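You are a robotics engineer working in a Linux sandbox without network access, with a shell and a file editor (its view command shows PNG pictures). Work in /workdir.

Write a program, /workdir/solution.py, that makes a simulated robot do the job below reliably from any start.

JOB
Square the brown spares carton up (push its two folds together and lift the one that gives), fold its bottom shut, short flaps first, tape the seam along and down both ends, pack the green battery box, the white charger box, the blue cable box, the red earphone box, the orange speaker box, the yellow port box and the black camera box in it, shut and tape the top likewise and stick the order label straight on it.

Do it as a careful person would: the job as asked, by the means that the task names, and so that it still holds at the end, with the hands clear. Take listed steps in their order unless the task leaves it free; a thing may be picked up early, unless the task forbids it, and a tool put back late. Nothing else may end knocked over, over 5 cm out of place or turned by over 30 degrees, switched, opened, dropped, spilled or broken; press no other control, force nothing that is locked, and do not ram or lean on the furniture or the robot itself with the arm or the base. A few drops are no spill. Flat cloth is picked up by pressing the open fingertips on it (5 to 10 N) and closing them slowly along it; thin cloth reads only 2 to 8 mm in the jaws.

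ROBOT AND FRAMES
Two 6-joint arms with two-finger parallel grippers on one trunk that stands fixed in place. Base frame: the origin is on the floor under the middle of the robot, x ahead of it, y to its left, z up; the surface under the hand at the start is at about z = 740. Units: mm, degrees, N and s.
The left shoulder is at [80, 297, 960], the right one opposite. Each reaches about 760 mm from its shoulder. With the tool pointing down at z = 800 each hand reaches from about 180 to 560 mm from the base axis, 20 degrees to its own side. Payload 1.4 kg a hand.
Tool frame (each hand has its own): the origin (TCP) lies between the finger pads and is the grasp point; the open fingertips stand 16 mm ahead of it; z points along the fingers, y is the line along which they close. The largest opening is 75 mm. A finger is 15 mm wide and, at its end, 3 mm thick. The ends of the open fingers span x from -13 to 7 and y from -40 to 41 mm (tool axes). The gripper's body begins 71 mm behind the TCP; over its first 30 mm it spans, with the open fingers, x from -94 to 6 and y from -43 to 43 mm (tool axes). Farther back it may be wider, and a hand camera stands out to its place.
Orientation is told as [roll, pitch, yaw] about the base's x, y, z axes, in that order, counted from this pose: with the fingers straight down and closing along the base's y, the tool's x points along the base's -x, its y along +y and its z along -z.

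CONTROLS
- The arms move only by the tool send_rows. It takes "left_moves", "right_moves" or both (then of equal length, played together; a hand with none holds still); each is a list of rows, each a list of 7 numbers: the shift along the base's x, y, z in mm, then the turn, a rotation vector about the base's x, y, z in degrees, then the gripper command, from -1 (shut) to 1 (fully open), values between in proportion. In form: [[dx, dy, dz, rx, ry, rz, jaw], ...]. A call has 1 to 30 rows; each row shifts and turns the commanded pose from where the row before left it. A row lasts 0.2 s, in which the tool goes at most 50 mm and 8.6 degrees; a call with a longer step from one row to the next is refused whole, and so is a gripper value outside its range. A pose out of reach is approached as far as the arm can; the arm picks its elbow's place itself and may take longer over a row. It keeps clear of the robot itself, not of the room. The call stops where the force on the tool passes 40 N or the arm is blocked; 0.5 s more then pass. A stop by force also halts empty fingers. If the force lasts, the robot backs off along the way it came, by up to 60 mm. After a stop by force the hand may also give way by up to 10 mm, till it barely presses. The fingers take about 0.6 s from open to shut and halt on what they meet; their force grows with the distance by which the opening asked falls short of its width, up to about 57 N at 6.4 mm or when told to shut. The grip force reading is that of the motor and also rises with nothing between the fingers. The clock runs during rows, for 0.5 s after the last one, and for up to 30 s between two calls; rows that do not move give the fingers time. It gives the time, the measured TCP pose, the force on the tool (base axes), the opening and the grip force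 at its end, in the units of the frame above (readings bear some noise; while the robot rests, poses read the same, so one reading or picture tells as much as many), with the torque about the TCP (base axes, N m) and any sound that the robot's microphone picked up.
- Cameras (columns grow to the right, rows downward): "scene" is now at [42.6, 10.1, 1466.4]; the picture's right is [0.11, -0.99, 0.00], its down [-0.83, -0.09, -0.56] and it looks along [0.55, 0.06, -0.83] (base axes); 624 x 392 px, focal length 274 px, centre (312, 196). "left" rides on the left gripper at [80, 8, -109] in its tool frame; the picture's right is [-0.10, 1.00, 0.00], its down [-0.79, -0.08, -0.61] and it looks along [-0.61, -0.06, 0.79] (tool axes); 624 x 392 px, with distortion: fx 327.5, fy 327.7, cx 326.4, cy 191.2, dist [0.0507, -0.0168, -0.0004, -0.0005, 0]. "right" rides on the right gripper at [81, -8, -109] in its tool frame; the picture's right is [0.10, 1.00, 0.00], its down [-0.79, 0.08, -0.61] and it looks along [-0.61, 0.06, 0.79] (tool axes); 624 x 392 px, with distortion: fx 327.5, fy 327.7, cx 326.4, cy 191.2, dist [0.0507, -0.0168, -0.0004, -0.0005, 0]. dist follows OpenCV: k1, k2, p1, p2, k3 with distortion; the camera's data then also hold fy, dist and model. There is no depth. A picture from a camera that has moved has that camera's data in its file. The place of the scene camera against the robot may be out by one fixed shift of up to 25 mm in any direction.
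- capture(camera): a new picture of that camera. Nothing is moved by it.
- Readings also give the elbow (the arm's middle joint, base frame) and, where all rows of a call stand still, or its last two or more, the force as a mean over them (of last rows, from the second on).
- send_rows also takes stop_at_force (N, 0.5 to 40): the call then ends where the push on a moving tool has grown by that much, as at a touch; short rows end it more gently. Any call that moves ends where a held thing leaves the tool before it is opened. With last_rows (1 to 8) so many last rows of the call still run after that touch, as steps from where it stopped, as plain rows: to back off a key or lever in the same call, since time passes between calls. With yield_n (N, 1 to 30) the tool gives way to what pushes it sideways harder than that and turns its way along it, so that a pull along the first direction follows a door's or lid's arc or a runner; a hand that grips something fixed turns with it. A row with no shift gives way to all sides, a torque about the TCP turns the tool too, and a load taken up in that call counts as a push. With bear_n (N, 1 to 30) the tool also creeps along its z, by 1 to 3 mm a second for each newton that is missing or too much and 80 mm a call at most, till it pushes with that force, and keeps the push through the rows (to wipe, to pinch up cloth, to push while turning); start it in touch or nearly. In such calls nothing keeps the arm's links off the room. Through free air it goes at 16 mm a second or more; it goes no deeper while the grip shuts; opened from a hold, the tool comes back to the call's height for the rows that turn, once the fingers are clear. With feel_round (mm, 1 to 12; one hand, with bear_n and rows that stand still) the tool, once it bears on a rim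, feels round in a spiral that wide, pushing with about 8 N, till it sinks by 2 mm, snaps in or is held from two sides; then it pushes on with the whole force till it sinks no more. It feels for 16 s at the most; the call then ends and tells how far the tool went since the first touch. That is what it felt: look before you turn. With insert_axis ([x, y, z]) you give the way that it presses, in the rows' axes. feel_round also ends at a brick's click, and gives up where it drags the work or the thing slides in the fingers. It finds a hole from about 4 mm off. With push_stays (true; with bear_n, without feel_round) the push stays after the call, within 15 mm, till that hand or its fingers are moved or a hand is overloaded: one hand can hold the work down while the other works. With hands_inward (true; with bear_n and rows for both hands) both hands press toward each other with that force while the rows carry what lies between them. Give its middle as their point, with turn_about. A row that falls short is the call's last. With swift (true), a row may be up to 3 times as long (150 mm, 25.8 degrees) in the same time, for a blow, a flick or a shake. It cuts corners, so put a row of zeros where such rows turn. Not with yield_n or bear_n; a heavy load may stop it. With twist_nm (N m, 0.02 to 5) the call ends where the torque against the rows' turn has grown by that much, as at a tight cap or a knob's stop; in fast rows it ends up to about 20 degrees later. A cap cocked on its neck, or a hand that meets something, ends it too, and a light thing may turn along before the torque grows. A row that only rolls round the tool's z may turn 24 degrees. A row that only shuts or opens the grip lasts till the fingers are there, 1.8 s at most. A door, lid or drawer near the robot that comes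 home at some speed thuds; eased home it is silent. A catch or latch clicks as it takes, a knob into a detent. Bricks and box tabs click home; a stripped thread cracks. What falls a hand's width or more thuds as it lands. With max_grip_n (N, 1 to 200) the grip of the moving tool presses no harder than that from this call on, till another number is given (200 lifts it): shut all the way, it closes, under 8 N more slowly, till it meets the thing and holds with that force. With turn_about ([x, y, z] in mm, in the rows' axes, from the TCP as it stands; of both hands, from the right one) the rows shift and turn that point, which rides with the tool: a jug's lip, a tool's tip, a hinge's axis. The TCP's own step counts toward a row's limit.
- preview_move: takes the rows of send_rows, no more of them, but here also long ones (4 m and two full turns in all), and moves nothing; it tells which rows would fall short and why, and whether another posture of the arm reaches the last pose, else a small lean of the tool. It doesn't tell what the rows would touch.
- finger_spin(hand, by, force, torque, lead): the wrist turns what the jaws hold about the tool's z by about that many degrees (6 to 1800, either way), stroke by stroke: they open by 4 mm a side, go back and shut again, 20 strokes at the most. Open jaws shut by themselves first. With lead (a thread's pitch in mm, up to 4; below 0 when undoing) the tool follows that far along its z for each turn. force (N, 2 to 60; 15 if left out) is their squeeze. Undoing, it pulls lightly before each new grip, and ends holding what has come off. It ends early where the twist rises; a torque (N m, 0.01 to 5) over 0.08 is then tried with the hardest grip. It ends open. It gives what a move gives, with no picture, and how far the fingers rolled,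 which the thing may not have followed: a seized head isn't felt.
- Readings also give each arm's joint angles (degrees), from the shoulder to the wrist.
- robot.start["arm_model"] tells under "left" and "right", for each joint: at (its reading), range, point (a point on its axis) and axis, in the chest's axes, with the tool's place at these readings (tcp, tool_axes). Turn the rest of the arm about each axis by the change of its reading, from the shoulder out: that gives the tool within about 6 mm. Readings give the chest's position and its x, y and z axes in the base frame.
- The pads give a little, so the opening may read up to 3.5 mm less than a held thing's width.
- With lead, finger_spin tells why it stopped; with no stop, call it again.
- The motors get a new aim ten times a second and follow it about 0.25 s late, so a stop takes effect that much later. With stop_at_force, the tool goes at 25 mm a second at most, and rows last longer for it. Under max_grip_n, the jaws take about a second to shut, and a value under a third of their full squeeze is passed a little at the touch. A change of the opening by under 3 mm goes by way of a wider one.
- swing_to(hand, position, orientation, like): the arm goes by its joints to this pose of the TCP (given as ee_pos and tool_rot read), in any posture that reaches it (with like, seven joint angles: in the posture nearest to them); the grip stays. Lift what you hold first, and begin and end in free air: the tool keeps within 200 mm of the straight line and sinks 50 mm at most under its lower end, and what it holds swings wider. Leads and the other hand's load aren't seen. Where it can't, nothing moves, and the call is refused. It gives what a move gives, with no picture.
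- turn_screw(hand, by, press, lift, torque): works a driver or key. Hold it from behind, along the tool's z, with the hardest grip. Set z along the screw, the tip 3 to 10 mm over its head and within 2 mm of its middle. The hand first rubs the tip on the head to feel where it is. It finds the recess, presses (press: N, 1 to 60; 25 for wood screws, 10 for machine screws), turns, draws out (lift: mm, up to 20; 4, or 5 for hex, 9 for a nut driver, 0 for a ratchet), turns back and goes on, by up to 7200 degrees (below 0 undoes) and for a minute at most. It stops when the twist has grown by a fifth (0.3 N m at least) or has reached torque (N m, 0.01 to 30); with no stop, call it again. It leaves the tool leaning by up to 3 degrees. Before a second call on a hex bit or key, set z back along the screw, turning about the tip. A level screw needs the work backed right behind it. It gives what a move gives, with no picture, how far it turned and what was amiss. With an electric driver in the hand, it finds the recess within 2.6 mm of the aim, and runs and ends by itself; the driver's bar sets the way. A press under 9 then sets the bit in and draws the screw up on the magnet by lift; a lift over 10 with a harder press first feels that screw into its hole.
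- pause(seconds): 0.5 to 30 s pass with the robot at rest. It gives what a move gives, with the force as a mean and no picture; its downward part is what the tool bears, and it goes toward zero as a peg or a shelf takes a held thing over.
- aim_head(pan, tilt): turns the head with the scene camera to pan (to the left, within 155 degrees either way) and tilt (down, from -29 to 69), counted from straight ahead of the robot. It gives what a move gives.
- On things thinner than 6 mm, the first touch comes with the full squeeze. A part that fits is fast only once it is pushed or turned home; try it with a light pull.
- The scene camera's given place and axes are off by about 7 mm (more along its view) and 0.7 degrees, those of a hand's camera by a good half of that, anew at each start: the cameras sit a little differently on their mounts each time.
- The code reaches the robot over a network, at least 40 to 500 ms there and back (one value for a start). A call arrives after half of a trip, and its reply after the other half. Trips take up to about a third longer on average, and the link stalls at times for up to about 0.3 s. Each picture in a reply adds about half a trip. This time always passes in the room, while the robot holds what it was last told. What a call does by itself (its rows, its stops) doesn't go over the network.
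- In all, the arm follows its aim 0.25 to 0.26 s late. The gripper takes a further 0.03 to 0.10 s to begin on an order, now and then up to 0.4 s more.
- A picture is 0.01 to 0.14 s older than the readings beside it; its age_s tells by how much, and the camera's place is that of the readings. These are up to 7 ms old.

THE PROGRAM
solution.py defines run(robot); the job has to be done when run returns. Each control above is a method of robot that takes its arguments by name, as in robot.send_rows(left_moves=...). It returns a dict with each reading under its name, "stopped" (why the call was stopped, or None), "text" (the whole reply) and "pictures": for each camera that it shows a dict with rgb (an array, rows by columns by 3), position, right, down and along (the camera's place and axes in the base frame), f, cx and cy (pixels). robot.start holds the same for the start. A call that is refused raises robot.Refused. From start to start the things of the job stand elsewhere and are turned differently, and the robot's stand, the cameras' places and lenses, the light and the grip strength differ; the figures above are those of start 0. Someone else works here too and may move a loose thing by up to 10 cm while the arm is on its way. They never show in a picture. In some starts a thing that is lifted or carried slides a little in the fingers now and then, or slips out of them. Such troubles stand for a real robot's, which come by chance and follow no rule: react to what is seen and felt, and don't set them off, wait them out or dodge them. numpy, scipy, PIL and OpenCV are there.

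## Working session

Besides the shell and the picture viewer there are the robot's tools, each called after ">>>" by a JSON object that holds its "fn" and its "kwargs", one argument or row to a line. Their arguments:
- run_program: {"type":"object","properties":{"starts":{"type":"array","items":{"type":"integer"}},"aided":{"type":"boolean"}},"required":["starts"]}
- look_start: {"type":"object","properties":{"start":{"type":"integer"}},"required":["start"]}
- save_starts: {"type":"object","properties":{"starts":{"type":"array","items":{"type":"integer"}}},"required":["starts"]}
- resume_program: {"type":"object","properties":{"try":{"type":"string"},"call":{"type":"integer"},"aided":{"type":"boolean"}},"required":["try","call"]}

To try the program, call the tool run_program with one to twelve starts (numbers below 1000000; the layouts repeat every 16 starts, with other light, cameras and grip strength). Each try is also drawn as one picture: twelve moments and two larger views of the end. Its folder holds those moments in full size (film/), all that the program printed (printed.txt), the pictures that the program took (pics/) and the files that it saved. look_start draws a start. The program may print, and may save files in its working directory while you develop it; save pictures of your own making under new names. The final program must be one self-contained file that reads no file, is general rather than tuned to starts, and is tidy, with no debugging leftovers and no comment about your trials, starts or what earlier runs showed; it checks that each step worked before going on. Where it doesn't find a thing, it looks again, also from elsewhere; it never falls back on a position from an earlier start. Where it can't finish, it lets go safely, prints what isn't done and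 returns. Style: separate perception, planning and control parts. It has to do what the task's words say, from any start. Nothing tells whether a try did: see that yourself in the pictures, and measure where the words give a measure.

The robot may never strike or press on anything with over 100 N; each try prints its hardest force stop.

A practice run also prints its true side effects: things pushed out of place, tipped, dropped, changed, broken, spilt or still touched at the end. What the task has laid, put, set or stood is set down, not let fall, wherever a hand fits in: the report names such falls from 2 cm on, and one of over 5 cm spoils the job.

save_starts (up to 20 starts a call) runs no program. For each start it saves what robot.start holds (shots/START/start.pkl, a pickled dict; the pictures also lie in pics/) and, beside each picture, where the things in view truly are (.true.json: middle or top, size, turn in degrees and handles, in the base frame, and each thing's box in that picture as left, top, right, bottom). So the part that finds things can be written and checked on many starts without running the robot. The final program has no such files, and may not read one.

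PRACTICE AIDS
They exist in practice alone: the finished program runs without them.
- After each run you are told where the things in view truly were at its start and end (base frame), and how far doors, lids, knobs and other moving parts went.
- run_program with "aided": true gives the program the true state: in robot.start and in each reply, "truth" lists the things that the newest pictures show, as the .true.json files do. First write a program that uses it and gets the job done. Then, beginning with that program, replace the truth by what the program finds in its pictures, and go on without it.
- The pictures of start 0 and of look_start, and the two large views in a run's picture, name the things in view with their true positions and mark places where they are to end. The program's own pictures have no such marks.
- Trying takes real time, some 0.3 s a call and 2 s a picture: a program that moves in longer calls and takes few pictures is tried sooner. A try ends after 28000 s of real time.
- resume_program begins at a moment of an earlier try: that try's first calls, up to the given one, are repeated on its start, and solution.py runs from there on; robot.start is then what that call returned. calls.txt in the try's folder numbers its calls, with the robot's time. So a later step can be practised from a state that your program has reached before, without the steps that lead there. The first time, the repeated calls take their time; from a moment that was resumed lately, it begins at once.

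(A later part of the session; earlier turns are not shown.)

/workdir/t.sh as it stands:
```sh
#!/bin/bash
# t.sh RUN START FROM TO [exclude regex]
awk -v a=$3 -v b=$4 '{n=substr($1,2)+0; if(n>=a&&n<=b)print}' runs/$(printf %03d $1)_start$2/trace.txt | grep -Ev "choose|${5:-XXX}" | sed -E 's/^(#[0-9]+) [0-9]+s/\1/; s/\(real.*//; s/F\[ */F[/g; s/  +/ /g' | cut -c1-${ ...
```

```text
truly, parts that move: brown spares carton back bottom flap turns from 90 (shut) to 0 (open) degrees: 0 at the start, -1.5 to 90.3 on the way, 90 at the end; brown spares carton front bottom flap turns from 90 (shut) to 0 (open) degrees: 0 at the start, -1.5 to 90.3 on the way, 90 at the end; brown spares carton left bottom flap turns from 90 (shut) to 0 (open) degrees: 0 at the start, 0 to 148.7 on the way, 89.7 at the end; brown spares carton back wall turns from 90 (shut) to 0 (open) degrees: 178 at the start, 45 to 178 on the way, 91.4 at the end; brown spares carton left wall turns from 90 (shut) to 0 (open) degrees: 2 at the start, 2 to 135 on the way, 88.6 at the end; brown spares carton back top flap turns from 90 (shut) to 0 (open) degrees: 0 at the start, -1.7 to 90.3 on the way, 90.2 at the end; brown spares carton left top flap turns from 90 (shut) to 0 (open) degrees: 0 at the start, -1.5 to 145.9 on the way, 90 at the end; brown spares carton front top flap turns from 90 (shut) to 0 (open) degrees: 0 at the start, 0 to 90.3 on the way, 90.2 at the end
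The order is packed, taped and labelled.
#459 1006s end real 857 cpu 15

start 87: the program ran to its end; ended at 1165 s after 538 calls; force stops 0; side effects: none; picture: runs/073_start87/film.png
truly, at the start (base frame, mm): brown spares carton middle [523.0, -87.0, 742.0], turned -100.0 degrees; green battery box middle [547.0, 227.0, 749.0], turned 51.0 degrees; brown spares carton inside top [479.0, -79.0, 828.0], turned -100.0 degrees; white charger box middle [379.0, 130.0, 757.0], turned 167.0 degrees; blue cable box middle [722.0, -102.0, 752.0], turned 53.0 degrees; red earphone box middle [421.0, 231.0, 754.0], turned -140.0 degrees; orange speaker box middle [678.0, 191.0, 753.0], turned 149.0 degrees; yellow port box middle [480.0, -414.0, 750.0], turned -116.0 degrees; black camera box middle [743.0, 35.0, 751.0], turned 151.0 degrees; order label middle [779.0, -458.0, 815.0], turned -147.0 degrees; brown spares carton back bottom flap middle [400.0, -237.0, 752.0], turned to 0.0 degrees (shut 90.0, open 0.0); brown spares carton front bottom flap middle [431.0, -70.0, 742.0], turned to 0.0 degrees (shut 90.0, open 0.0); brown spares carton right bottom flap middle [398.0, -272.0, 745.0], turned to -0.0 degrees (shut 90.0, open 0.0); brown spares carton left bottom flap middle [441.0, -36.0, 749.0], turned to 0.0 degrees (shut 90.0, open 0.0); brown spares carton back wall middle [492.0, -254.0, 752.0], turned to 178.0 degrees (shut 90.0, open 0.0); brown spares carton left wall middle [529.0, -52.0, 749.0], turned to 2.0 degrees (shut 90.0, open 0.0)
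truly, at the end (base frame, mm): brown spares carton middle [530.0, 52.0, 792.0], turned -33.0 degrees; order label middle [482.0, -65.0, 845.0], turned -122.0 degrees; brown spares carton back top flap middle [462.0, -59.0, 843.0], turned to 90.2 degrees (shut 90.0, open 0.0); brown spares carton back wall middle [439.0, -95.0, 792.0], turned to 91.4 degrees (shut 90.0, open 0.0); brown spares carton left top flap middle [419.0, 22.0, 839.0], turned to 89.9 degrees (shut 90.0, open 0.0); brown spares carton left wall middle [382.0, 45.0, 792.0], turned to 88.6 degrees (shut 90.0, open 0.0); brown spares carton right top flap middle [550.0, -65.0, 839.0], turned to 90.1 degrees (shut 90.0, open 0.0); brown spares carton front top flap middle [507.0, 16.0, 843.0], turned to 90.2 degrees (shut 90.0, open 0.0)
truly, parts that move: brown spares carton back bottom flap turns from 90 (shut) to 0 (open) degrees: 0 at the start, 0 to 90.3 on the way, 90 at the end; brown spares carton front bottom flap turns from 90 (shut) to 0 (open) degrees: 0 at the start, -0.3 to 90.3 on the way, 90 at the end; brown spares carton right bottom flap turns from 90 (shut) to 0 (open) degrees: -0 at the start, -0 to 150 on the way, 89.7 at the end; brown spares carton left bottom flap turns from 90 (shut) to 0 (open) degrees: 0 at the start, 0 to 147.6 on the way, 89.7 at the end; brown spares carton back wall turns from 90 (shut) to 0 (open) degrees: 178 at the start, 45 to 178 on the way, 91.4 at the end; brown spares carton left wall turns from 90 (shut) to 0 (open) degrees: 2 at the start, 2 to 135 on the way, 88.6 at the end; brown spares carton left top flap turns from 90 (shut) to 0 (open) degrees: 0 at the start, 0 to 141.3 on the way, 89.9 at the end; brown spares carton front top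 flap turns from 90 (shut) to 0 (open) degrees: 0 at the start, 0 to 90.3 on the way, 90.2 at the end
#265 589s !! the right forearm leant on something, up to 4 N
The order is packed, taped and labelled.
#538 1164s end real 967 cpu 17

start 88: the program ran to its end; ended at 1110 s after 520 calls; force stops 0; side effects: none; picture: runs/073_start88/film.png
truly, at the start (base frame, mm): brown spares carton middle [387.0, 98.0, 742.0], turned -89.0 degrees; green battery box middle [584.0, 106.0, 749.0], turned -150.0 degrees; brown spares carton inside top [342.0, 97.0, 828.0], turned -89.0 degrees; white charger box middle [265.0, 300.0, 757.0], turned -74.0 degrees; blue cable box middle [436.0, 268.0, 752.0], turned -98.0 degrees; red earphone box middle [364.0, 380.0, 754.0], turned -163.0 degrees; orange speaker box middle [585.0, 222.0, 753.0], turned 178.0 degrees; yellow port box middle [310.0, -267.0, 750.0], turned -60.0 degrees; black camera box middle [575.0, 364.0, 751.0], turned 25.0 degrees; order label middle [651.0, -319.0, 815.0], turned -134.0 degrees; brown spares carton back bottom flap middle [295.0, -73.0, 752.0], turned to 0.0 degrees (shut 90.0, open 0.0); brown spares carton back wall middle [389.0, -72.0, 752.0], turned to 178.0 degrees (shut 90.0, open 0.0); brown spares carton front bottom flap middle [293.0, 96.0, 742.0], turned to 0.0 degrees (shut 90.0, open 0.0); brown spares carton left bottom flap middle [296.0, 132.0, 749.0], turned to 0.0 degrees (shut 90.0, open 0.0); brown spares carton left wall middle [386.0, 133.0, 749.0], turned to 2.0 degrees (shut 90.0, open 0.0); brown spares carton back top flap middle [482.0, -71.0, 752.0], turned to 0.0 degrees (shut 90.0, open 0.0)
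truly, at the end (base frame, mm): brown spares carton middle [462.0, 97.0, 792.0], turned -29.0 degrees; order label middle [418.0, -31.0, 845.0], turned -120.0 degrees; brown spares carton left top flap middle [354.0, 59.0, 839.0], turned to 90.0 degrees (shut 90.0, open 0.0); red tape gun middle [398.0, -304.0, 769.0], turned 5.0 degrees; brown spares carton left wall middle [315.0, 78.0, 792.0], turned to 88.6 degrees (shut 90.0, open 0.0); brown spares carton front top flap middle [441.0, 59.0, 843.0], turned to 90.2 degrees (shut 90.0, open 0.0); brown spares carton back top flap middle [403.0, -19.0, 843.0], turned to 90.2 degrees (shut 90.0, open 0.0); brown spares carton back wall middle [382.0, -57.0, 792.0], turned to 91.4 degrees (shut 90.0, open 0.0); brown spares carton left bottom flap middle [354.0, 59.0, 745.0], turned to 89.7 degrees (shut 90.0, open 0.0); brown spares carton right top flap middle [491.0, -19.0, 839.0], turned to 90.0 degrees (shut 90.0, open 0.0)
truly, parts that move: brown spares carton back bottom flap turns from 90 (shut) to 0 (open) degrees: 0 at the start, -1.5 to 90.3 on the way, 90 at the end; brown spares carton back wall turns from 90 (shut) to 0 (open) degrees: 178 at the start, 45 to 178 on the way, 91.4 at the end; brown spares carton front bottom flap turns from 90 (shut) to 0 (open) degrees: 0 at the start, -1.4 to 90.3 on the way, 90 at the end; brown spares carton left bottom flap turns from 90 (shut) to 0 (open) degrees: 0 at the start, 0 to 146 on the way, 89.7 at the end; brown spares carton left wall turns from 90 (shut) to 0 (open) degrees: 2 at the start, 2 to 135 on the way, 88.6 at the end; brown spares carton back top flap turns from 90 (shut) to 0 (open) degrees: 0 at the start, -1.3 to 90.3 on the way, 90.2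 at the end; brown spares carton left top flap turns from 90 (shut) to 0 (open) degrees: 0 at the start, -0.4 to 145.8 on the way, 90 at the end; brown spares carton front top flap turns from 90 (shut) to 0 (open) degrees: 0 at the start, 0 to 90.3 on the way, 90.2 at the end
The order is packed, taped and labelled.
#520 1110s end real 911 cpu 16

start 89: the program ran to its end; ended at 1106 s after 499 calls; force stops 0; side effects: none; picture: runs/073_start89/film.png
truly, at the start (base frame, mm): brown spares carton middle [514.0, -56.0, 742.0], turned -88.0 degrees; green battery box middle [501.0, 157.0, 749.0], turned -89.0 degrees; brown spares carton inside top [470.0, -58.0, 828.0], turned -88.0 degrees; white charger box middle [382.0, 141.0, 757.0], turned -61.0 degrees; blue cable box middle [596.0, 129.0, 752.0], turned 21.0 degrees; red earphone box middle [398.0, 241.0, 754.0], turned -26.0 degrees; orange speaker box middle [646.0, 226.0, 753.0], turned -30.0 degrees; yellow port box middle [400.0, -434.0, 750.0], turned -97.0 degrees; black camera box middle [512.0, 246.0, 751.0], turned -87.0 degrees; order label middle [767.0, -439.0, 815.0], turned -137.0 degrees; brown spares carton front bottom flap middle [421.0, -60.0, 742.0], turned to 0.0 degrees (shut 90.0, open 0.0); brown spares carton left bottom flap middle [423.0, -25.0, 749.0], turned to 0.0 degrees (shut 90.0, open 0.0); brown spares carton back bottom flap middle [428.0, -230.0, 752.0], turned to 0.0 degrees (shut 90.0, open 0.0); brown spares carton right bottom flap middle [433.0, -265.0, 745.0], turned to -0.0 degrees (shut 90.0, open 0.0); brown spares carton left wall middle [513.0, -21.0, 749.0], turned to 2.0 degrees (shut 90.0, open 0.0); brown spares carton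 back wall middle [522.0, -226.0, 752.0], turned to 178.0 degrees (shut 90.0, open 0.0)
truly, at the end (base frame, mm): brown spares carton middle [478.0, 57.0, 792.0], turned -32.0 degrees; order label middle [434.0, -68.0, 845.0], turned -125.0 degrees; brown spares carton back top flap middle [413.0, -56.0, 843.0], turned to 90.2 degrees (shut 90.0, open 0.0); brown spares carton left top flap middle [368.0, 24.0, 839.0], turned to 89.9 degrees (shut 90.0, open 0.0); brown spares carton back wall middle [391.0, -93.0, 792.0], turned to 91.4 degrees (shut 90.0, open 0.0); brown spares carton left wall middle [331.0, 45.0, 792.0], turned to 88.6 degrees (shut 90.0, open 0.0); brown spares carton front top flap middle [456.0, 20.0, 843.0], turned to 90.2 degrees (shut 90.0, open 0.0); brown spares carton right top flap middle [501.0, -60.0, 839.0], turned to 89.9 degrees (shut 90.0, open 0.0)
truly, parts that move: brown spares carton front bottom flap turns from 90 (shut) to 0 (open) degrees: 0 at the start, -0.9 to 90.3 on the way, 90 at the end; brown spares carton left bottom flap turns from 90 (shut) to 0 (open) degrees: 0 at the start, 0 to 148.7 on the way, 89.7 at the end; brown spares carton back bottom flap turns from 90 (shut) to 0 (open) degrees: 0 at the start, 0 to 90.3 on the way, 90 at the end; brown spares carton right bottom flap turns from 90 (shut) to 0 (open) degrees: -0 at the start, -0 to 148.7 on the way, 89.7 at the end; brown spares carton left wall turns from 90 (shut) to 0 (open) degrees: 2 at the start, 2 to 135 on the way, 88.6 at the end; brown spares carton back wall turns from 90 (shut) to 0 (open) degrees: 178 at the start, 45 to 178 on the way, 91.4 at the end; brown spares carton left top flap turns from 90 (shut) to 0 (open) degrees: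 0 at the start, 0 to 145.9 on the way, 89.9 at the end; brown spares carton front top flap turns from 90 (shut) to 0 (open) degrees: 0 at the start, 0 to 90.3 on the way, 90.2 at the end
The order is packed, taped and labelled.
#499 1106s end real 937 cpu 15

start 90: the program ran to its end; ended at 1013 s after 502 calls; force stops 0; side effects: none; picture: runs/073_start90/film.png
truly, at the start (base frame, mm): brown spares carton middle [435.0, 95.0, 742.0], turned -90.0 degrees; green battery box middle [506.0, 274.0, 749.0], turned 47.0 degrees; brown spares carton inside top [390.0, 95.0, 828.0], turned -90.0 degrees; white charger box middle [635.0, 372.0, 757.0], turned 108.0 degrees; blue cable box middle [637.0, 126.0, 752.0], turned 145.0 degrees; red earphone box middle [317.0, 343.0, 754.0], turned -175.0 degrees; orange speaker box middle [418.0, 407.0, 753.0], turned 38.0 degrees; yellow port box middle [334.0, -258.0, 750.0], turned -87.0 degrees; black camera box middle [650.0, 221.0, 751.0], turned -41.0 degrees; order label middle [671.0, -288.0, 815.0], turned -132.0 degrees; brown spares carton back bottom flap middle [341.0, -75.0, 752.0], turned to 0.0 degrees (shut 90.0, open 0.0); brown spares carton left bottom flap middle [345.0, 130.0, 749.0], turned to 0.0 degrees (shut 90.0, open 0.0); brown spares carton front bottom flap middle [341.0, 95.0, 742.0], turned to 0.0 degrees (shut 90.0, open 0.0); brown spares carton left wall middle [435.0, 130.0, 749.0], turned to 2.0 degrees (shut 90.0, open 0.0); brown spares carton back wall middle [435.0, -75.0, 752.0], turned to 178.0 degrees (shut 90.0, open 0.0); brown spares carton left top flap middle [525.0, 130.0, 749.0], turned to 0.0 degrees (shut 90.0, open 0.0)
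truly, at the end (base frame, mm): brown spares carton middle [451.0, 104.0, 792.0], turned -28.0 degrees; order label middle [408.0, -24.0, 845.0], turned -120.0 degrees; brown spares carton left top flap middle [343.0, 65.0, 839.0], turned to 90.0 degrees (shut 90.0, open 0.0); brown spares carton left wall middle [305.0, 85.0, 792.0], turned to 88.7 degrees (shut 90.0, open 0.0); brown spares carton front top flap middle [431.0, 66.0, 843.0], turned to 90.2 degrees (shut 90.0, open 0.0); red tape gun middle [451.0, -307.0, 769.0], turned 5.0 degrees; brown spares carton back top flap middle [393.0, -12.0, 843.0], turned to 90.2 degrees (shut 90.0, open 0.0); brown spares carton back wall middle [372.0, -50.0, 792.0], turned to 91.3 degrees (shut 90.0, open 0.0); brown spares carton right top flap middle [481.0, -11.0, 839.0], turned to 90.0 degrees (shut 90.0, open 0.0)
truly, parts that move: brown spares carton back bottom flap turns from 90 (shut) to 0 (open) degrees: 0 at the start, 0 to 90.3 on the way, 90 at the end; brown spares carton left bottom flap turns from 90 (shut) to 0 (open) degrees: 0 at the start, 0 to 148.8 on the way, 89.7 at the end; brown spares carton front bottom flap turns from 90 (shut) to 0 (open) degrees: 0 at the start, -0.9 to 90.3 on the way, 90 at the end; brown spares carton left wall turns from 90 (shut) to 0 (open) degrees: 2 at the start, 2 to 135 on the way, 88.7 at the end; brown spares carton back wall turns from 90 (shut) to 0 (open) degrees: 178 at the start, 45 to 178 on the way, 91.3 at the end; brown spares carton left top flap turns from 90 (shut) to 0 (open) degrees: 0 at the start, 0 to 145.9 on the way, 90 at the end; brown spares carton front top flap turns from 90 (shut) to 0 (open) degrees: 0 at the start, 0 to 90.3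 on the way, 90.2 at the end; brown spares carton back top flap turns from 90 (shut) to 0 (open) degrees: 0 at the start, -1.4 to 90.3 on the way, 90.2 at the end
Drawing back, as the right hand has missed its grasp.
The order is packed, taped and labelled.
#502 1012s end real 869 cpu 16

start 91: the program ran to its end; ended at 925 s after 410 calls; force stops 0; side effects: none; picture: runs/073_start91/film.png
truly, at the start (base frame, mm): brown spares carton middle [443.0, 59.0, 742.0], turned -92.0 degrees; green battery box middle [350.0, 286.0, 749.0], turned 46.0 degrees; brown spares carton inside top [399.0, 61.0, 828.0], turned -92.0 degrees; white charger box middle [427.0, 401.0, 757.0], turned -130.0 degrees; blue cable box middle [513.0, 240.0, 752.0], turned 85.0 degrees; red earphone box middle [248.0, 265.0, 754.0], turned -9.0 degrees; orange speaker box middle [539.0, 401.0, 753.0], turned 68.0 degrees; yellow port box middle [291.0, -266.0, 750.0], turned -83.0 degrees; black camera box middle [322.0, 396.0, 751.0], turned -93.0 degrees; order label middle [659.0, -309.0, 815.0], turned -127.0 degrees; brown spares carton back bottom flap middle [343.0, -107.0, 752.0], turned to 0.0 degrees (shut 90.0, open 0.0); brown spares carton front bottom flap middle [349.0, 62.0, 742.0], turned to 0.0 degrees (shut 90.0, open 0.0); brown spares carton left bottom flap middle [355.0, 97.0, 749.0], turned to 0.0 degrees (shut 90.0, open 0.0); brown spares carton back wall middle [437.0, -111.0, 752.0], turned to 178.0 degrees (shut 90.0, open 0.0); brown spares carton left wall middle [444.0, 94.0, 749.0], turned to 2.0 degrees (shut 90.0, open 0.0); brown spares carton back top flap middle [531.0, -114.0, 752.0], turned to 0.0 degrees (shut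 90.0, open 0.0)
truly, at the end (base frame, mm): brown spares carton middle [357.0, -53.0, 876.0], turned -27.0 degrees; green battery box middle [349.0, 294.0, 749.0], turned 46.0 degrees; brown spares carton inside top [396.0, 24.0, 921.0], turned -27.0 degrees; white charger box middle [427.0, 401.0, 757.0], turned -130.0 degrees; blue cable box middle [498.0, 328.0, 752.0], turned 59.0 degrees; red earphone box middle [248.0, 265.0, 754.0], turned -9.0 degrees; orange speaker box middle [539.0, 401.0, 753.0], turned 68.0 degrees; yellow port box middle [442.0, -440.0, 750.0], turned -111.0 degrees; black camera box middle [322.0, 396.0, 751.0], turned -93.0 degrees; order label middle [659.0, -309.0, 815.0], turned -127.0 degrees; brown spares carton left bottom flap middle [328.0, 57.0, 923.0], turned to 90.0 degrees (shut 90.0, open 0.0); brown spares carton left wall middle [290.0, 78.0, 876.0], turned to 87.9 degrees (shut 90.0, open 0.0); brown spares carton back bottom flap middle [421.0, 60.0, 927.0], turned to 90.3 degrees (shut 90.0, open 0.0); brown spares carton back wall middle [440.0, 99.0, 876.0], turned to 92.1 degrees (shut 90.0, open 0.0); brown spares carton front bottom flap middle [376.0, -15.0, 927.0], turned to 90.3 degrees (shut 90.0, open 0.0); red tape gun middle [403.0, -309.0, 769.0], turned 6.0 degrees
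truly, parts that move: brown spares carton back bottom flap turns from 90 (shut) to 0 (open) degrees: 0 at the start, -1.4 to 90.3 on the way, 90.3 at the end; brown spares carton front bottom flap turns from 90 (shut) to 0 (open) degrees: 0 at the start, -1.5 to 90.3 on the way, 90.3 at the end; brown spares carton left bottom flap turns from 90 (shut) to 0 (open) degrees: 0 at the start, 0 to 147.6 on the way, 90 at the end; brown spares carton back wall turns from 90 (shut) to 0 (open) degrees: 178 at the start, 45 to 178 on the way, 92.1 at the end; brown spares carton left wall turns from 90 (shut) to 0 (open) degrees: 2 at the start, 2 to 135 on the way, 87.9 at the end; brown spares carton back top flap turns from 90 (shut) to 0 (open) degrees: 0 at the start, -1.5 to 0.3 on the way, -0.6 at the end; brown spares carton left top flap turns from 90 (shut) to 0 (open) degrees: 0 at the start, 0 to 0 on the way, 0 at the end; brown spares carton front top flap turns from 90 (shut) to 0 (open) degrees: 0 at the start, 0 to 2.8 on the way, 1.7 at the end
#197 459s !! right hand out of reach, approached as far as the arm can: row 14 (row 14: the arm would meet the robot's body; short by 5.0 mm and 1.0 degrees)
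Drawing back, as the right hand fell short of its way.
#257 589s !! right hand out of reach, approached as far as the arm can: row 13 (row 13: the arm would meet the robot's body; short by 5.0 mm and 1.0 degrees)
Drawing back, as the right hand fell short of its way.
#316 718s !! right hand out of reach, approached as far as the arm can: row 13 (row 13: the arm would meet the robot's body; short by 5.0 mm and 1.0 degrees)
Drawing back, as the right hand fell short of its way.
#376 848s !! right hand out of reach, approached as far as the arm can: row 13 (row 13: the arm would meet the robot's body; short by 5.0 mm and 1.0 degrees)
Drawing back, as the right hand fell short of its way.
Stopped at step 8, as the right hand fell short of its way.
Not done: shut and tape the bottom; stand the carton upright; draw the carton near; pack the green box; pack the blue box; pack the yellow box; pack the red box; pack the white box; pack the black box; pack the orange box; fold the short flaps of the top; turn the top's seam to the gun; shut and tape the top; stick the label on.
#410 924s end real 776 cpu 15

start 92: the program ran to its end; ended at 1100 s after 496 calls; force stops 0; side effects: none; picture: runs/073_start92/film.png
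truly, at the start (base frame, mm): brown spares carton middle [411.0, -13.0, 742.0], turned -88.0 degrees; green battery box middle [467.0, 193.0, 749.0], turned -117.0 degrees; brown spares carton inside top [367.0, -15.0, 828.0], turned -88.0 degrees; white charger box middle [581.0, 145.0, 757.0], turned 12.0 degrees; blue cable box middle [591.0, 327.0, 752.0], turned -174.0 degrees; red earphone box middle [292.0, 251.0, 754.0], turned -63.0 degrees; orange speaker box middle [272.0, 159.0, 753.0], turned -174.0 degrees; yellow port box middle [288.0, -342.0, 750.0], turned -72.0 degrees; black camera box middle [381.0, 210.0, 751.0], turned -159.0 degrees; order label middle [641.0, -430.0, 815.0], turned -135.0 degrees; brown spares carton left bottom flap middle [320.0, 19.0, 749.0], turned to 0.0 degrees (shut 90.0, open 0.0); brown spares carton front bottom flap middle [318.0, -16.0, 742.0], turned to 0.0 degrees (shut 90.0, open 0.0); brown spares carton back bottom flap middle [324.0, -186.0, 752.0], turned to 0.0 degrees (shut 90.0, open 0.0); brown spares carton left wall middle [410.0, 22.0, 749.0], turned to 2.0 degrees (shut 90.0, open 0.0); brown spares carton back wall middle [418.0, -183.0, 752.0], turned to 178.0 degrees (shut 90.0, open 0.0); brown spares carton left top flap middle [500.0, 26.0, 749.0], turned to 0.0 degrees (shut 90.0, open 0.0)
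truly, at the end (base frame, mm): brown spares carton middle [461.0, 63.0, 792.0], turned -27.0 degrees; order label middle [421.0, -59.0, 845.0], turned -116.0 degrees; brown spares carton back top flap middle [405.0, -55.0, 843.0], turned to 90.2 degrees (shut 90.0, open 0.0); brown spares carton left top flap middle [353.0, 22.0, 839.0], turned to 90.0 degrees (shut 90.0, open 0.0); brown spares carton back wall middle [385.0, -93.0, 792.0], turned to 91.4 degrees (shut 90.0, open 0.0); red tape gun middle [396.0, -409.0, 769.0], turned 5.0 degrees; brown spares carton left wall middle [314.0, 41.0, 792.0], turned to 88.6 degrees (shut 90.0, open 0.0); brown spares carton front top flap middle [441.0, 25.0, 843.0], turned to 90.2 degrees (shut 90.0, open 0.0); brown spares carton right top flap middle [493.0, -52.0, 839.0], turned to 90.0 degrees (shut 90.0, open 0.0); brown spares carton back bottom flap middle [405.0, -55.0, 742.0], turned to 90.0 degrees (shut 90.0, open 0.0)
truly, parts that move: brown spares carton left bottom flap turns from 90 (shut) to 0 (open) degrees: 0 at the start, 0 to 148.1 on the way, 89.7 at the end; brown spares carton front bottom flap turns from 90 (shut) to 0 (open) degrees: 0 at the start, -0.1 to 90.3 on the way, 90 at the end; brown spares carton back bottom flap turns from 90 (shut) to 0 (open) degrees: 0 at the start, 0 to 90.3 on the way, 90 at the end; brown spares carton left wall turns from 90 (shut) to 0 (open) degrees: 2 at the start, 2 to 135 on the way, 88.6 at the end; brown spares carton back wall turns from 90 (shut) to 0 (open) degrees: 178 at the start, 45 to 178 on the way, 91.4 at the end; brown spares carton left top flap turns from 90 (shut) to 0 (open) degrees: 0 at the start, -0.4 to 145.8 on the way, 90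 at the end; brown spares carton back top flap turns from 90 (shut) to 0 (open) degrees: 0 at the start, -1 to 90.3 on the way, 90.2 at the end; brown spares carton front top flap turns from 90 (shut) to 0 (open) degrees: 0 at the start, -0.1 to 90.3 on the way, 90.2 at the end
The order is packed, taped and labelled.
#496 1099s end real 890 cpu 16

start 94: the program ran to its end; ended at 1043 s after 492 calls; force stops 0; side effects: none; picture: runs/073_start94/film.png
truly, at the start (base frame, mm): brown spares carton middle [384.0, 27.0, 742.0], turned -89.0 degrees; green battery box middle [382.0, 243.0, 749.0], turned -172.0 degrees; brown spares carton inside top [339.0, 26.0, 828.0], turned -89.0 degrees; white charger box middle [529.0, 246.0, 757.0], turned -84.0 degrees; blue cable box middle [591.0, 34.0, 752.0], turned 92.0 degrees; red earphone box middle [274.0, 233.0, 754.0], turned -178.0 degrees; orange speaker box middle [591.0, 138.0, 753.0], turned 133.0 degrees; yellow port box middle [309.0, -320.0, 750.0], turned -91.0 degrees; black camera box middle [527.0, 343.0, 751.0], turned 163.0 degrees; order label middle [663.0, -357.0, 815.0], turned -122.0 degrees; brown spares carton back bottom flap middle [294.0, -145.0, 752.0], turned to 0.0 degrees (shut 90.0, open 0.0); brown spares carton back wall middle [387.0, -143.0, 752.0], turned to 178.0 degrees (shut 90.0, open 0.0); brown spares carton left bottom flap middle [293.0, 60.0, 749.0], turned to 0.0 degrees (shut 90.0, open 0.0); brown spares carton front bottom flap middle [290.0, 25.0, 742.0], turned to 0.0 degrees (shut 90.0, open 0.0); brown spares carton left wall middle [383.0, 62.0, 749.0], turned to 2.0 degrees (shut 90.0, open 0.0); brown spares carton back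 top flap middle [481.0, -141.0, 752.0], turned to 0.0 degrees (shut 90.0, open 0.0)
truly, at the end (base frame, mm): brown spares carton middle [456.0, 62.0, 792.0], turned -29.0 degrees; order label middle [414.0, -60.0, 845.0], turned -118.0 degrees; brown spares carton back top flap middle [397.0, -54.0, 843.0], turned to 90.2 degrees (shut 90.0, open 0.0); red tape gun middle [403.0, -357.0, 769.0], turned 5.0 degrees; brown spares carton left top flap middle [347.0, 23.0, 839.0], turned to 90.0 degrees (shut 90.0, open 0.0); brown spares carton back wall middle [376.0, -92.0, 792.0], turned to 91.4 degrees (shut 90.0, open 0.0); brown spares carton left wall middle [309.0, 43.0, 792.0], turned to 88.6 degrees (shut 90.0, open 0.0); brown spares carton front top flap middle [435.0, 24.0, 843.0], turned to 90.2 degrees (shut 90.0, open 0.0); brown spares carton right top flap middle [485.0, -54.0, 839.0], turned to 90.0 degrees (shut 90.0, open 0.0); brown spares carton back bottom flap middle [397.0, -54.0, 742.0], turned to 90.0 degrees (shut 90.0, open 0.0)
truly, parts that move: brown spares carton back bottom flap turns from 90 (shut) to 0 (open) degrees: 0 at the start, 0 to 90.3 on the way, 90 at the end; brown spares carton back wall turns from 90 (shut) to 0 (open) degrees: 178 at the start, 45 to 178 on the way, 91.4 at the end; brown spares carton left bottom flap turns from 90 (shut) to 0 (open) degrees: 0 at the start, 0 to 146.7 on the way, 89.7 at the end; brown spares carton front bottom flap turns from 90 (shut) to 0 (open) degrees: 0 at the start, -0.2 to 90.3 on the way, 90 at the end; brown spares carton left wall turns from 90 (shut) to 0 (open) degrees: 2 at the start, 2 to 135 on the way, 88.6 at the end; brown spares carton back top flap turns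 from 90 (shut) to 0 (open) degrees: 0 at the start, -2.2 to 90.3 on the way, 90.2 at the end; brown spares carton left top flap turns from 90 (shut) to 0 (open) degrees: 0 at the start, -1.5 to 145.9 on the way, 90 at the end; brown spares carton front top flap turns from 90 (shut) to 0 (open) degrees: 0 at the start, 0 to 90.3 on the way, 90.2 at the end
The order is packed, taped and labelled.
#492 1042s end real 874 cpu 16

start 95: the program ran to its end; ended at 1166 s after 483 calls; force stops 0; side effects: none; picture: runs/073_start95/film.png
truly, at the start (base frame, mm): brown spares carton middle [442.0, 14.0, 742.0], turned -76.0 degrees; green battery box middle [480.0, 229.0, 749.0], turned -152.0 degrees; brown spares carton inside top [398.0, 3.0, 828.0], turned -76.0 degrees; white charger box middle [363.0, 198.0, 757.0], turned -40.0 degrees; blue cable box middle [599.0, 231.0, 752.0], turned -86.0 degrees; red earphone box middle [333.0, 285.0, 754.0], turned -99.0 degrees; orange speaker box middle [536.0, 362.0, 753.0], turned -75.0 degrees; yellow port box middle [345.0, -327.0, 750.0], turned -100.0 degrees; black camera box middle [421.0, 325.0, 751.0], turned 45.0 degrees; order label middle [748.0, -350.0, 815.0], turned -127.0 degrees; brown spares carton front bottom flap middle [351.0, -9.0, 742.0], turned to 0.0 degrees (shut 90.0, open 0.0); brown spares carton left bottom flap middle [346.0, 26.0, 749.0], turned to 0.0 degrees (shut 90.0, open 0.0); brown spares carton back bottom flap middle [393.0, -174.0, 752.0], turned to 0.0 degrees (shut 90.0, open 0.0); brown spares carton left wall middle [433.0, 48.0, 749.0], turned to 2.0 degrees (shut 90.0, open 0.0); open hand-over box middle [560.0, 550.0, 782.0], turned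 0.0 degrees; brown spares carton back wall middle [484.0, -151.0, 752.0], turned to 178.0 degrees (shut 90.0, open 0.0)
truly, at the end (base frame, mm): brown spares carton middle [462.0, 59.0, 792.0], turned -27.0 degrees; order label middle [424.0, -68.0, 845.0], turned -118.0 degrees; brown spares carton back top flap middle [405.0, -58.0, 843.0], turned to 90.3 degrees (shut 90.0, open 0.0); brown spares carton back wall middle [385.0, -97.0, 792.0], turned to 91.4 degrees (shut 90.0, open 0.0); brown spares carton left top flap middle [354.0, 18.0, 839.0], turned to 90.0 degrees (shut 90.0, open 0.0); red tape gun middle [448.0, -356.0, 769.0], turned 5.0 degrees; brown spares carton left wall middle [315.0, 37.0, 792.0], turned to 88.6 degrees (shut 90.0, open 0.0); brown spares carton front top flap middle [442.0, 21.0, 843.0], turned to 90.2 degrees (shut 90.0, open 0.0); brown spares carton right top flap middle [493.0, -56.0, 839.0], turned to 90.0 degrees (shut 90.0, open 0.0)
truly, parts that move: brown spares carton front bottom flap turns from 90 (shut) to 0 (open) degrees: 0 at the start, -0.4 to 90.3 on the way, 90 at the end; brown spares carton left bottom flap turns from 90 (shut) to 0 (open) degrees: 0 at the start, 0 to 149.7 on the way, 89.7 at the end; brown spares carton back bottom flap turns from 90 (shut) to 0 (open) degrees: 0 at the start, 0 to 90.3 on the way, 90 at the end; brown spares carton left wall turns from 90 (shut) to 0 (open) degrees: 2 at the start, 2 to 135 on the way, 88.6 at the end; brown spares carton back wall turns from 90 (shut) to 0 (open) degrees: 178 at the start, 45 to 178 on the way, 91.4 at the end; brown spares carton left top flap turns from 90 (shut) to 0 (open) degrees: 0 at the start, -2.2 to 145.9 on the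 way, 90 at the end; brown spares carton front top flap turns from 90 (shut) to 0 (open) degrees: 0 at the start, 0 to 90.3 on the way, 90.2 at the end; brown spares carton back top flap turns from 90 (shut) to 0 (open) degrees: 0 at the start, -1.6 to 90.3 on the way, 90.3 at the end
Drawing back, as the left hand has missed its grasp.
The order is packed, taped and labelled.
#483 1165s end real 942 cpu 16

start 75: the program ran to its end; ended at 1115 s after 509 calls; force stops 0; side effects: none; picture: runs/073_start75/film.png
truly, at the start (base frame, mm): brown spares carton middle [443.0, 59.0, 742.0], turned -92.0 degrees; green battery box middle [350.0, 286.0, 749.0], turned 46.0 degrees; brown spares carton inside top [399.0, 61.0, 828.0], turned -92.0 degrees; white charger box middle [427.0, 401.0, 757.0], turned -130.0 degrees; blue cable box middle [513.0, 240.0, 752.0], turned 85.0 degrees; red earphone box middle [248.0, 265.0, 754.0], turned -9.0 degrees; orange speaker box middle [539.0, 401.0, 753.0], turned 68.0 degrees; yellow port box middle [291.0, -266.0, 750.0], turned -83.0 degrees; black camera box middle [322.0, 396.0, 751.0], turned -93.0 degrees; order label middle [659.0, -309.0, 815.0], turned -127.0 degrees; brown spares carton back bottom flap middle [343.0, -107.0, 752.0], turned to 0.0 degrees (shut 90.0, open 0.0); brown spares carton left bottom flap middle [355.0, 97.0, 749.0], turned to 0.0 degrees (shut 90.0, open 0.0); brown spares carton front bottom flap middle [349.0, 62.0, 742.0], turned to 0.0 degrees (shut 90.0, open 0.0); brown spares carton back wall middle [437.0, -111.0, 752.0], turned to 178.0 degrees (shut 90.0, open 0.0); brown spares carton left wall middle [444.0, 94.0, 749.0], turned to 2.0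 degrees (shut 90.0, open 0.0); brown spares carton left top flap middle [534.0, 91.0, 749.0], turned to 0.0 degrees (shut 90.0, open 0.0)
truly, at the end (base frame, mm): brown spares carton middle [466.0, 63.0, 792.0], turned -33.0 degrees; order label middle [414.0, -58.0, 845.0], turned -123.0 degrees; red tape gun middle [404.0, -310.0, 769.0], turned 5.0 degrees; brown spares carton back top flap middle [398.0, -49.0, 843.0], turned to 90.3 degrees (shut 90.0, open 0.0); brown spares carton left top flap middle [355.0, 32.0, 839.0], turned to 90.0 degrees (shut 90.0, open 0.0); brown spares carton back wall middle [375.0, -85.0, 792.0], turned to 91.4 degrees (shut 90.0, open 0.0); brown spares carton left wall middle [318.0, 55.0, 792.0], turned to 88.6 degrees (shut 90.0, open 0.0); brown spares carton front top flap middle [442.0, 26.0, 843.0], turned to 90.2 degrees (shut 90.0, open 0.0); brown spares carton right top flap middle [486.0, -55.0, 839.0], turned to 90.0 degrees (shut 90.0, open 0.0)
truly, parts that move: brown spares carton back bottom flap turns from 90 (shut) to 0 (open) degrees: 0 at the start, 0 to 90.3 on the way, 90 at the end; brown spares carton left bottom flap turns from 90 (shut) to 0 (open) degrees: 0 at the start, 0 to 151.4 on the way, 89.7 at the end; brown spares carton front bottom flap turns from 90 (shut) to 0 (open) degrees: 0 at the start, -0.8 to 90.3 on the way, 90 at the end; brown spares carton back wall turns from 90 (shut) to 0 (open) degrees: 178 at the start, 45 to 178 on the way, 91.4 at the end; brown spares carton left wall turns from 90 (shut) to 0 (open) degrees: 2 at the start, 2 to 135 on the way, 88.6 at the end; brown spares carton left top flap turns from 90 (shut) to 0 (open) degrees: 0 at the start, -1.1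 to 145.9 on the way, 90 at the end; brown spares carton front top flap turns from 90 (shut) to 0 (open) degrees: 0 at the start, 0 to 90.3 on the way, 90.2 at the end; brown spares carton back top flap turns from 90 (shut) to 0 (open) degrees: 0 at the start, -1.9 to 90.3 on the way, 90.3 at the end
Drawing back, as the right hand has missed its grasp.
The order is packed, taped and labelled.
#509 1114s end real 919 cpu 17
```

```bash
cd /workdir && wc -l p/*.py && ./t.sh 73 85 165 200 | cut -c1-260 | head -70
```

```text
   180 p/a_geometry.py
   191 p/b_robot.py
   199 p/c_things.py
   276 p/d_see.py
   258 p/e_find.py
   225 p/f_moves.py
   496 p/g_plan.py
   201 p/h_control.py
   812 p/i_job.py
  2838 total
#165 stroke near r[140,-5,-60] F[0.3 -0.1 1. ] l[-46,15,7] F[2.4 0.6 -15.2]
#166 stroke stuck r[138,2,-53] F[-5.4 -1.1 1.5] l[-46,17,7] F[5.1 0.4 -14.6]
#167 !! heard: rip
#168 !! heard: rip
#168 stroke up r[126,-5,10] F[0.6 0.9 -0.3] l[-45,17,7] F[2. 0.4 -14.7]
#169 edge 124 0.00 16 R(miss[-3,-1,-4] F[0.3 0.2 0.3] w21.7)
#170 edge 119 0.00 20 R(miss[-2,-1,-3] F[0.2 0.1 0.2] w21.7)
#171 edge 114 0.00 24 R(miss[0,0,-2] F[0.1 0.1 0.2] w21.7)
#172 edge 109 0.00 31 R(miss[-2,1,-2] F[0.2 0. 0.2] w21.7)
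#173 !! heard: rip
#173 edge 107 2 32 R(miss[-1,-1,1] F[0.8 0.6 -2.9] w21.7)
#174 edge 105 4 30 R(miss[3,0,3] F[0.6 0.5 -5. ] w21.7)
#175 edge 103 6 30 R(miss[5,0,3] F[0.1 0.2 -6.5] w21.7)
#175 stroke over r[108,3,14] F[0. 0.2 -6.5] l[-45,17,7] F[2. 0.4 -14.7]
#176 !! heard: rip
#176 stroke on r[81,-2,14] F[-0.4 0.5 -6.2] l[-45,17,7] F[2. 0.4 -14.7]
#179 !! heard: rip, rip, rip, rip
#179 stroke along r[-109,2,13] F[0.3 1.3 -6.8] l[11,59,5] F[0.4 -0.1 -10.7]
#180 !! right hand out of reach, approached as far as the arm can: row 17 (row 17: the arm would meet the robot's body; short by 5.0 mm and 1.0 degrees)
#180 failed the right hand fell short of its way
#181 !! right hand out of reach, approached as far as the arm can: row 2 (row 2: the arm would meet the robot's body; short by 11.0 mm and 2.0 degrees)
#183 !! right hand out of reach, approached as far as the arm can: row 1 (row 1: the arm would meet the robot's body; short by 26.0 mm and 5.0 degrees)
#185 !! heard: snap
#189 route right -2
#193 lowered R(miss[-2,0,-1] F[-0.2 -0.3 1.9] w21.7)
#194 put (0 0 0) R(miss[-5,6,-1] F[0.3 -0.9 0.5] w21.7)
```

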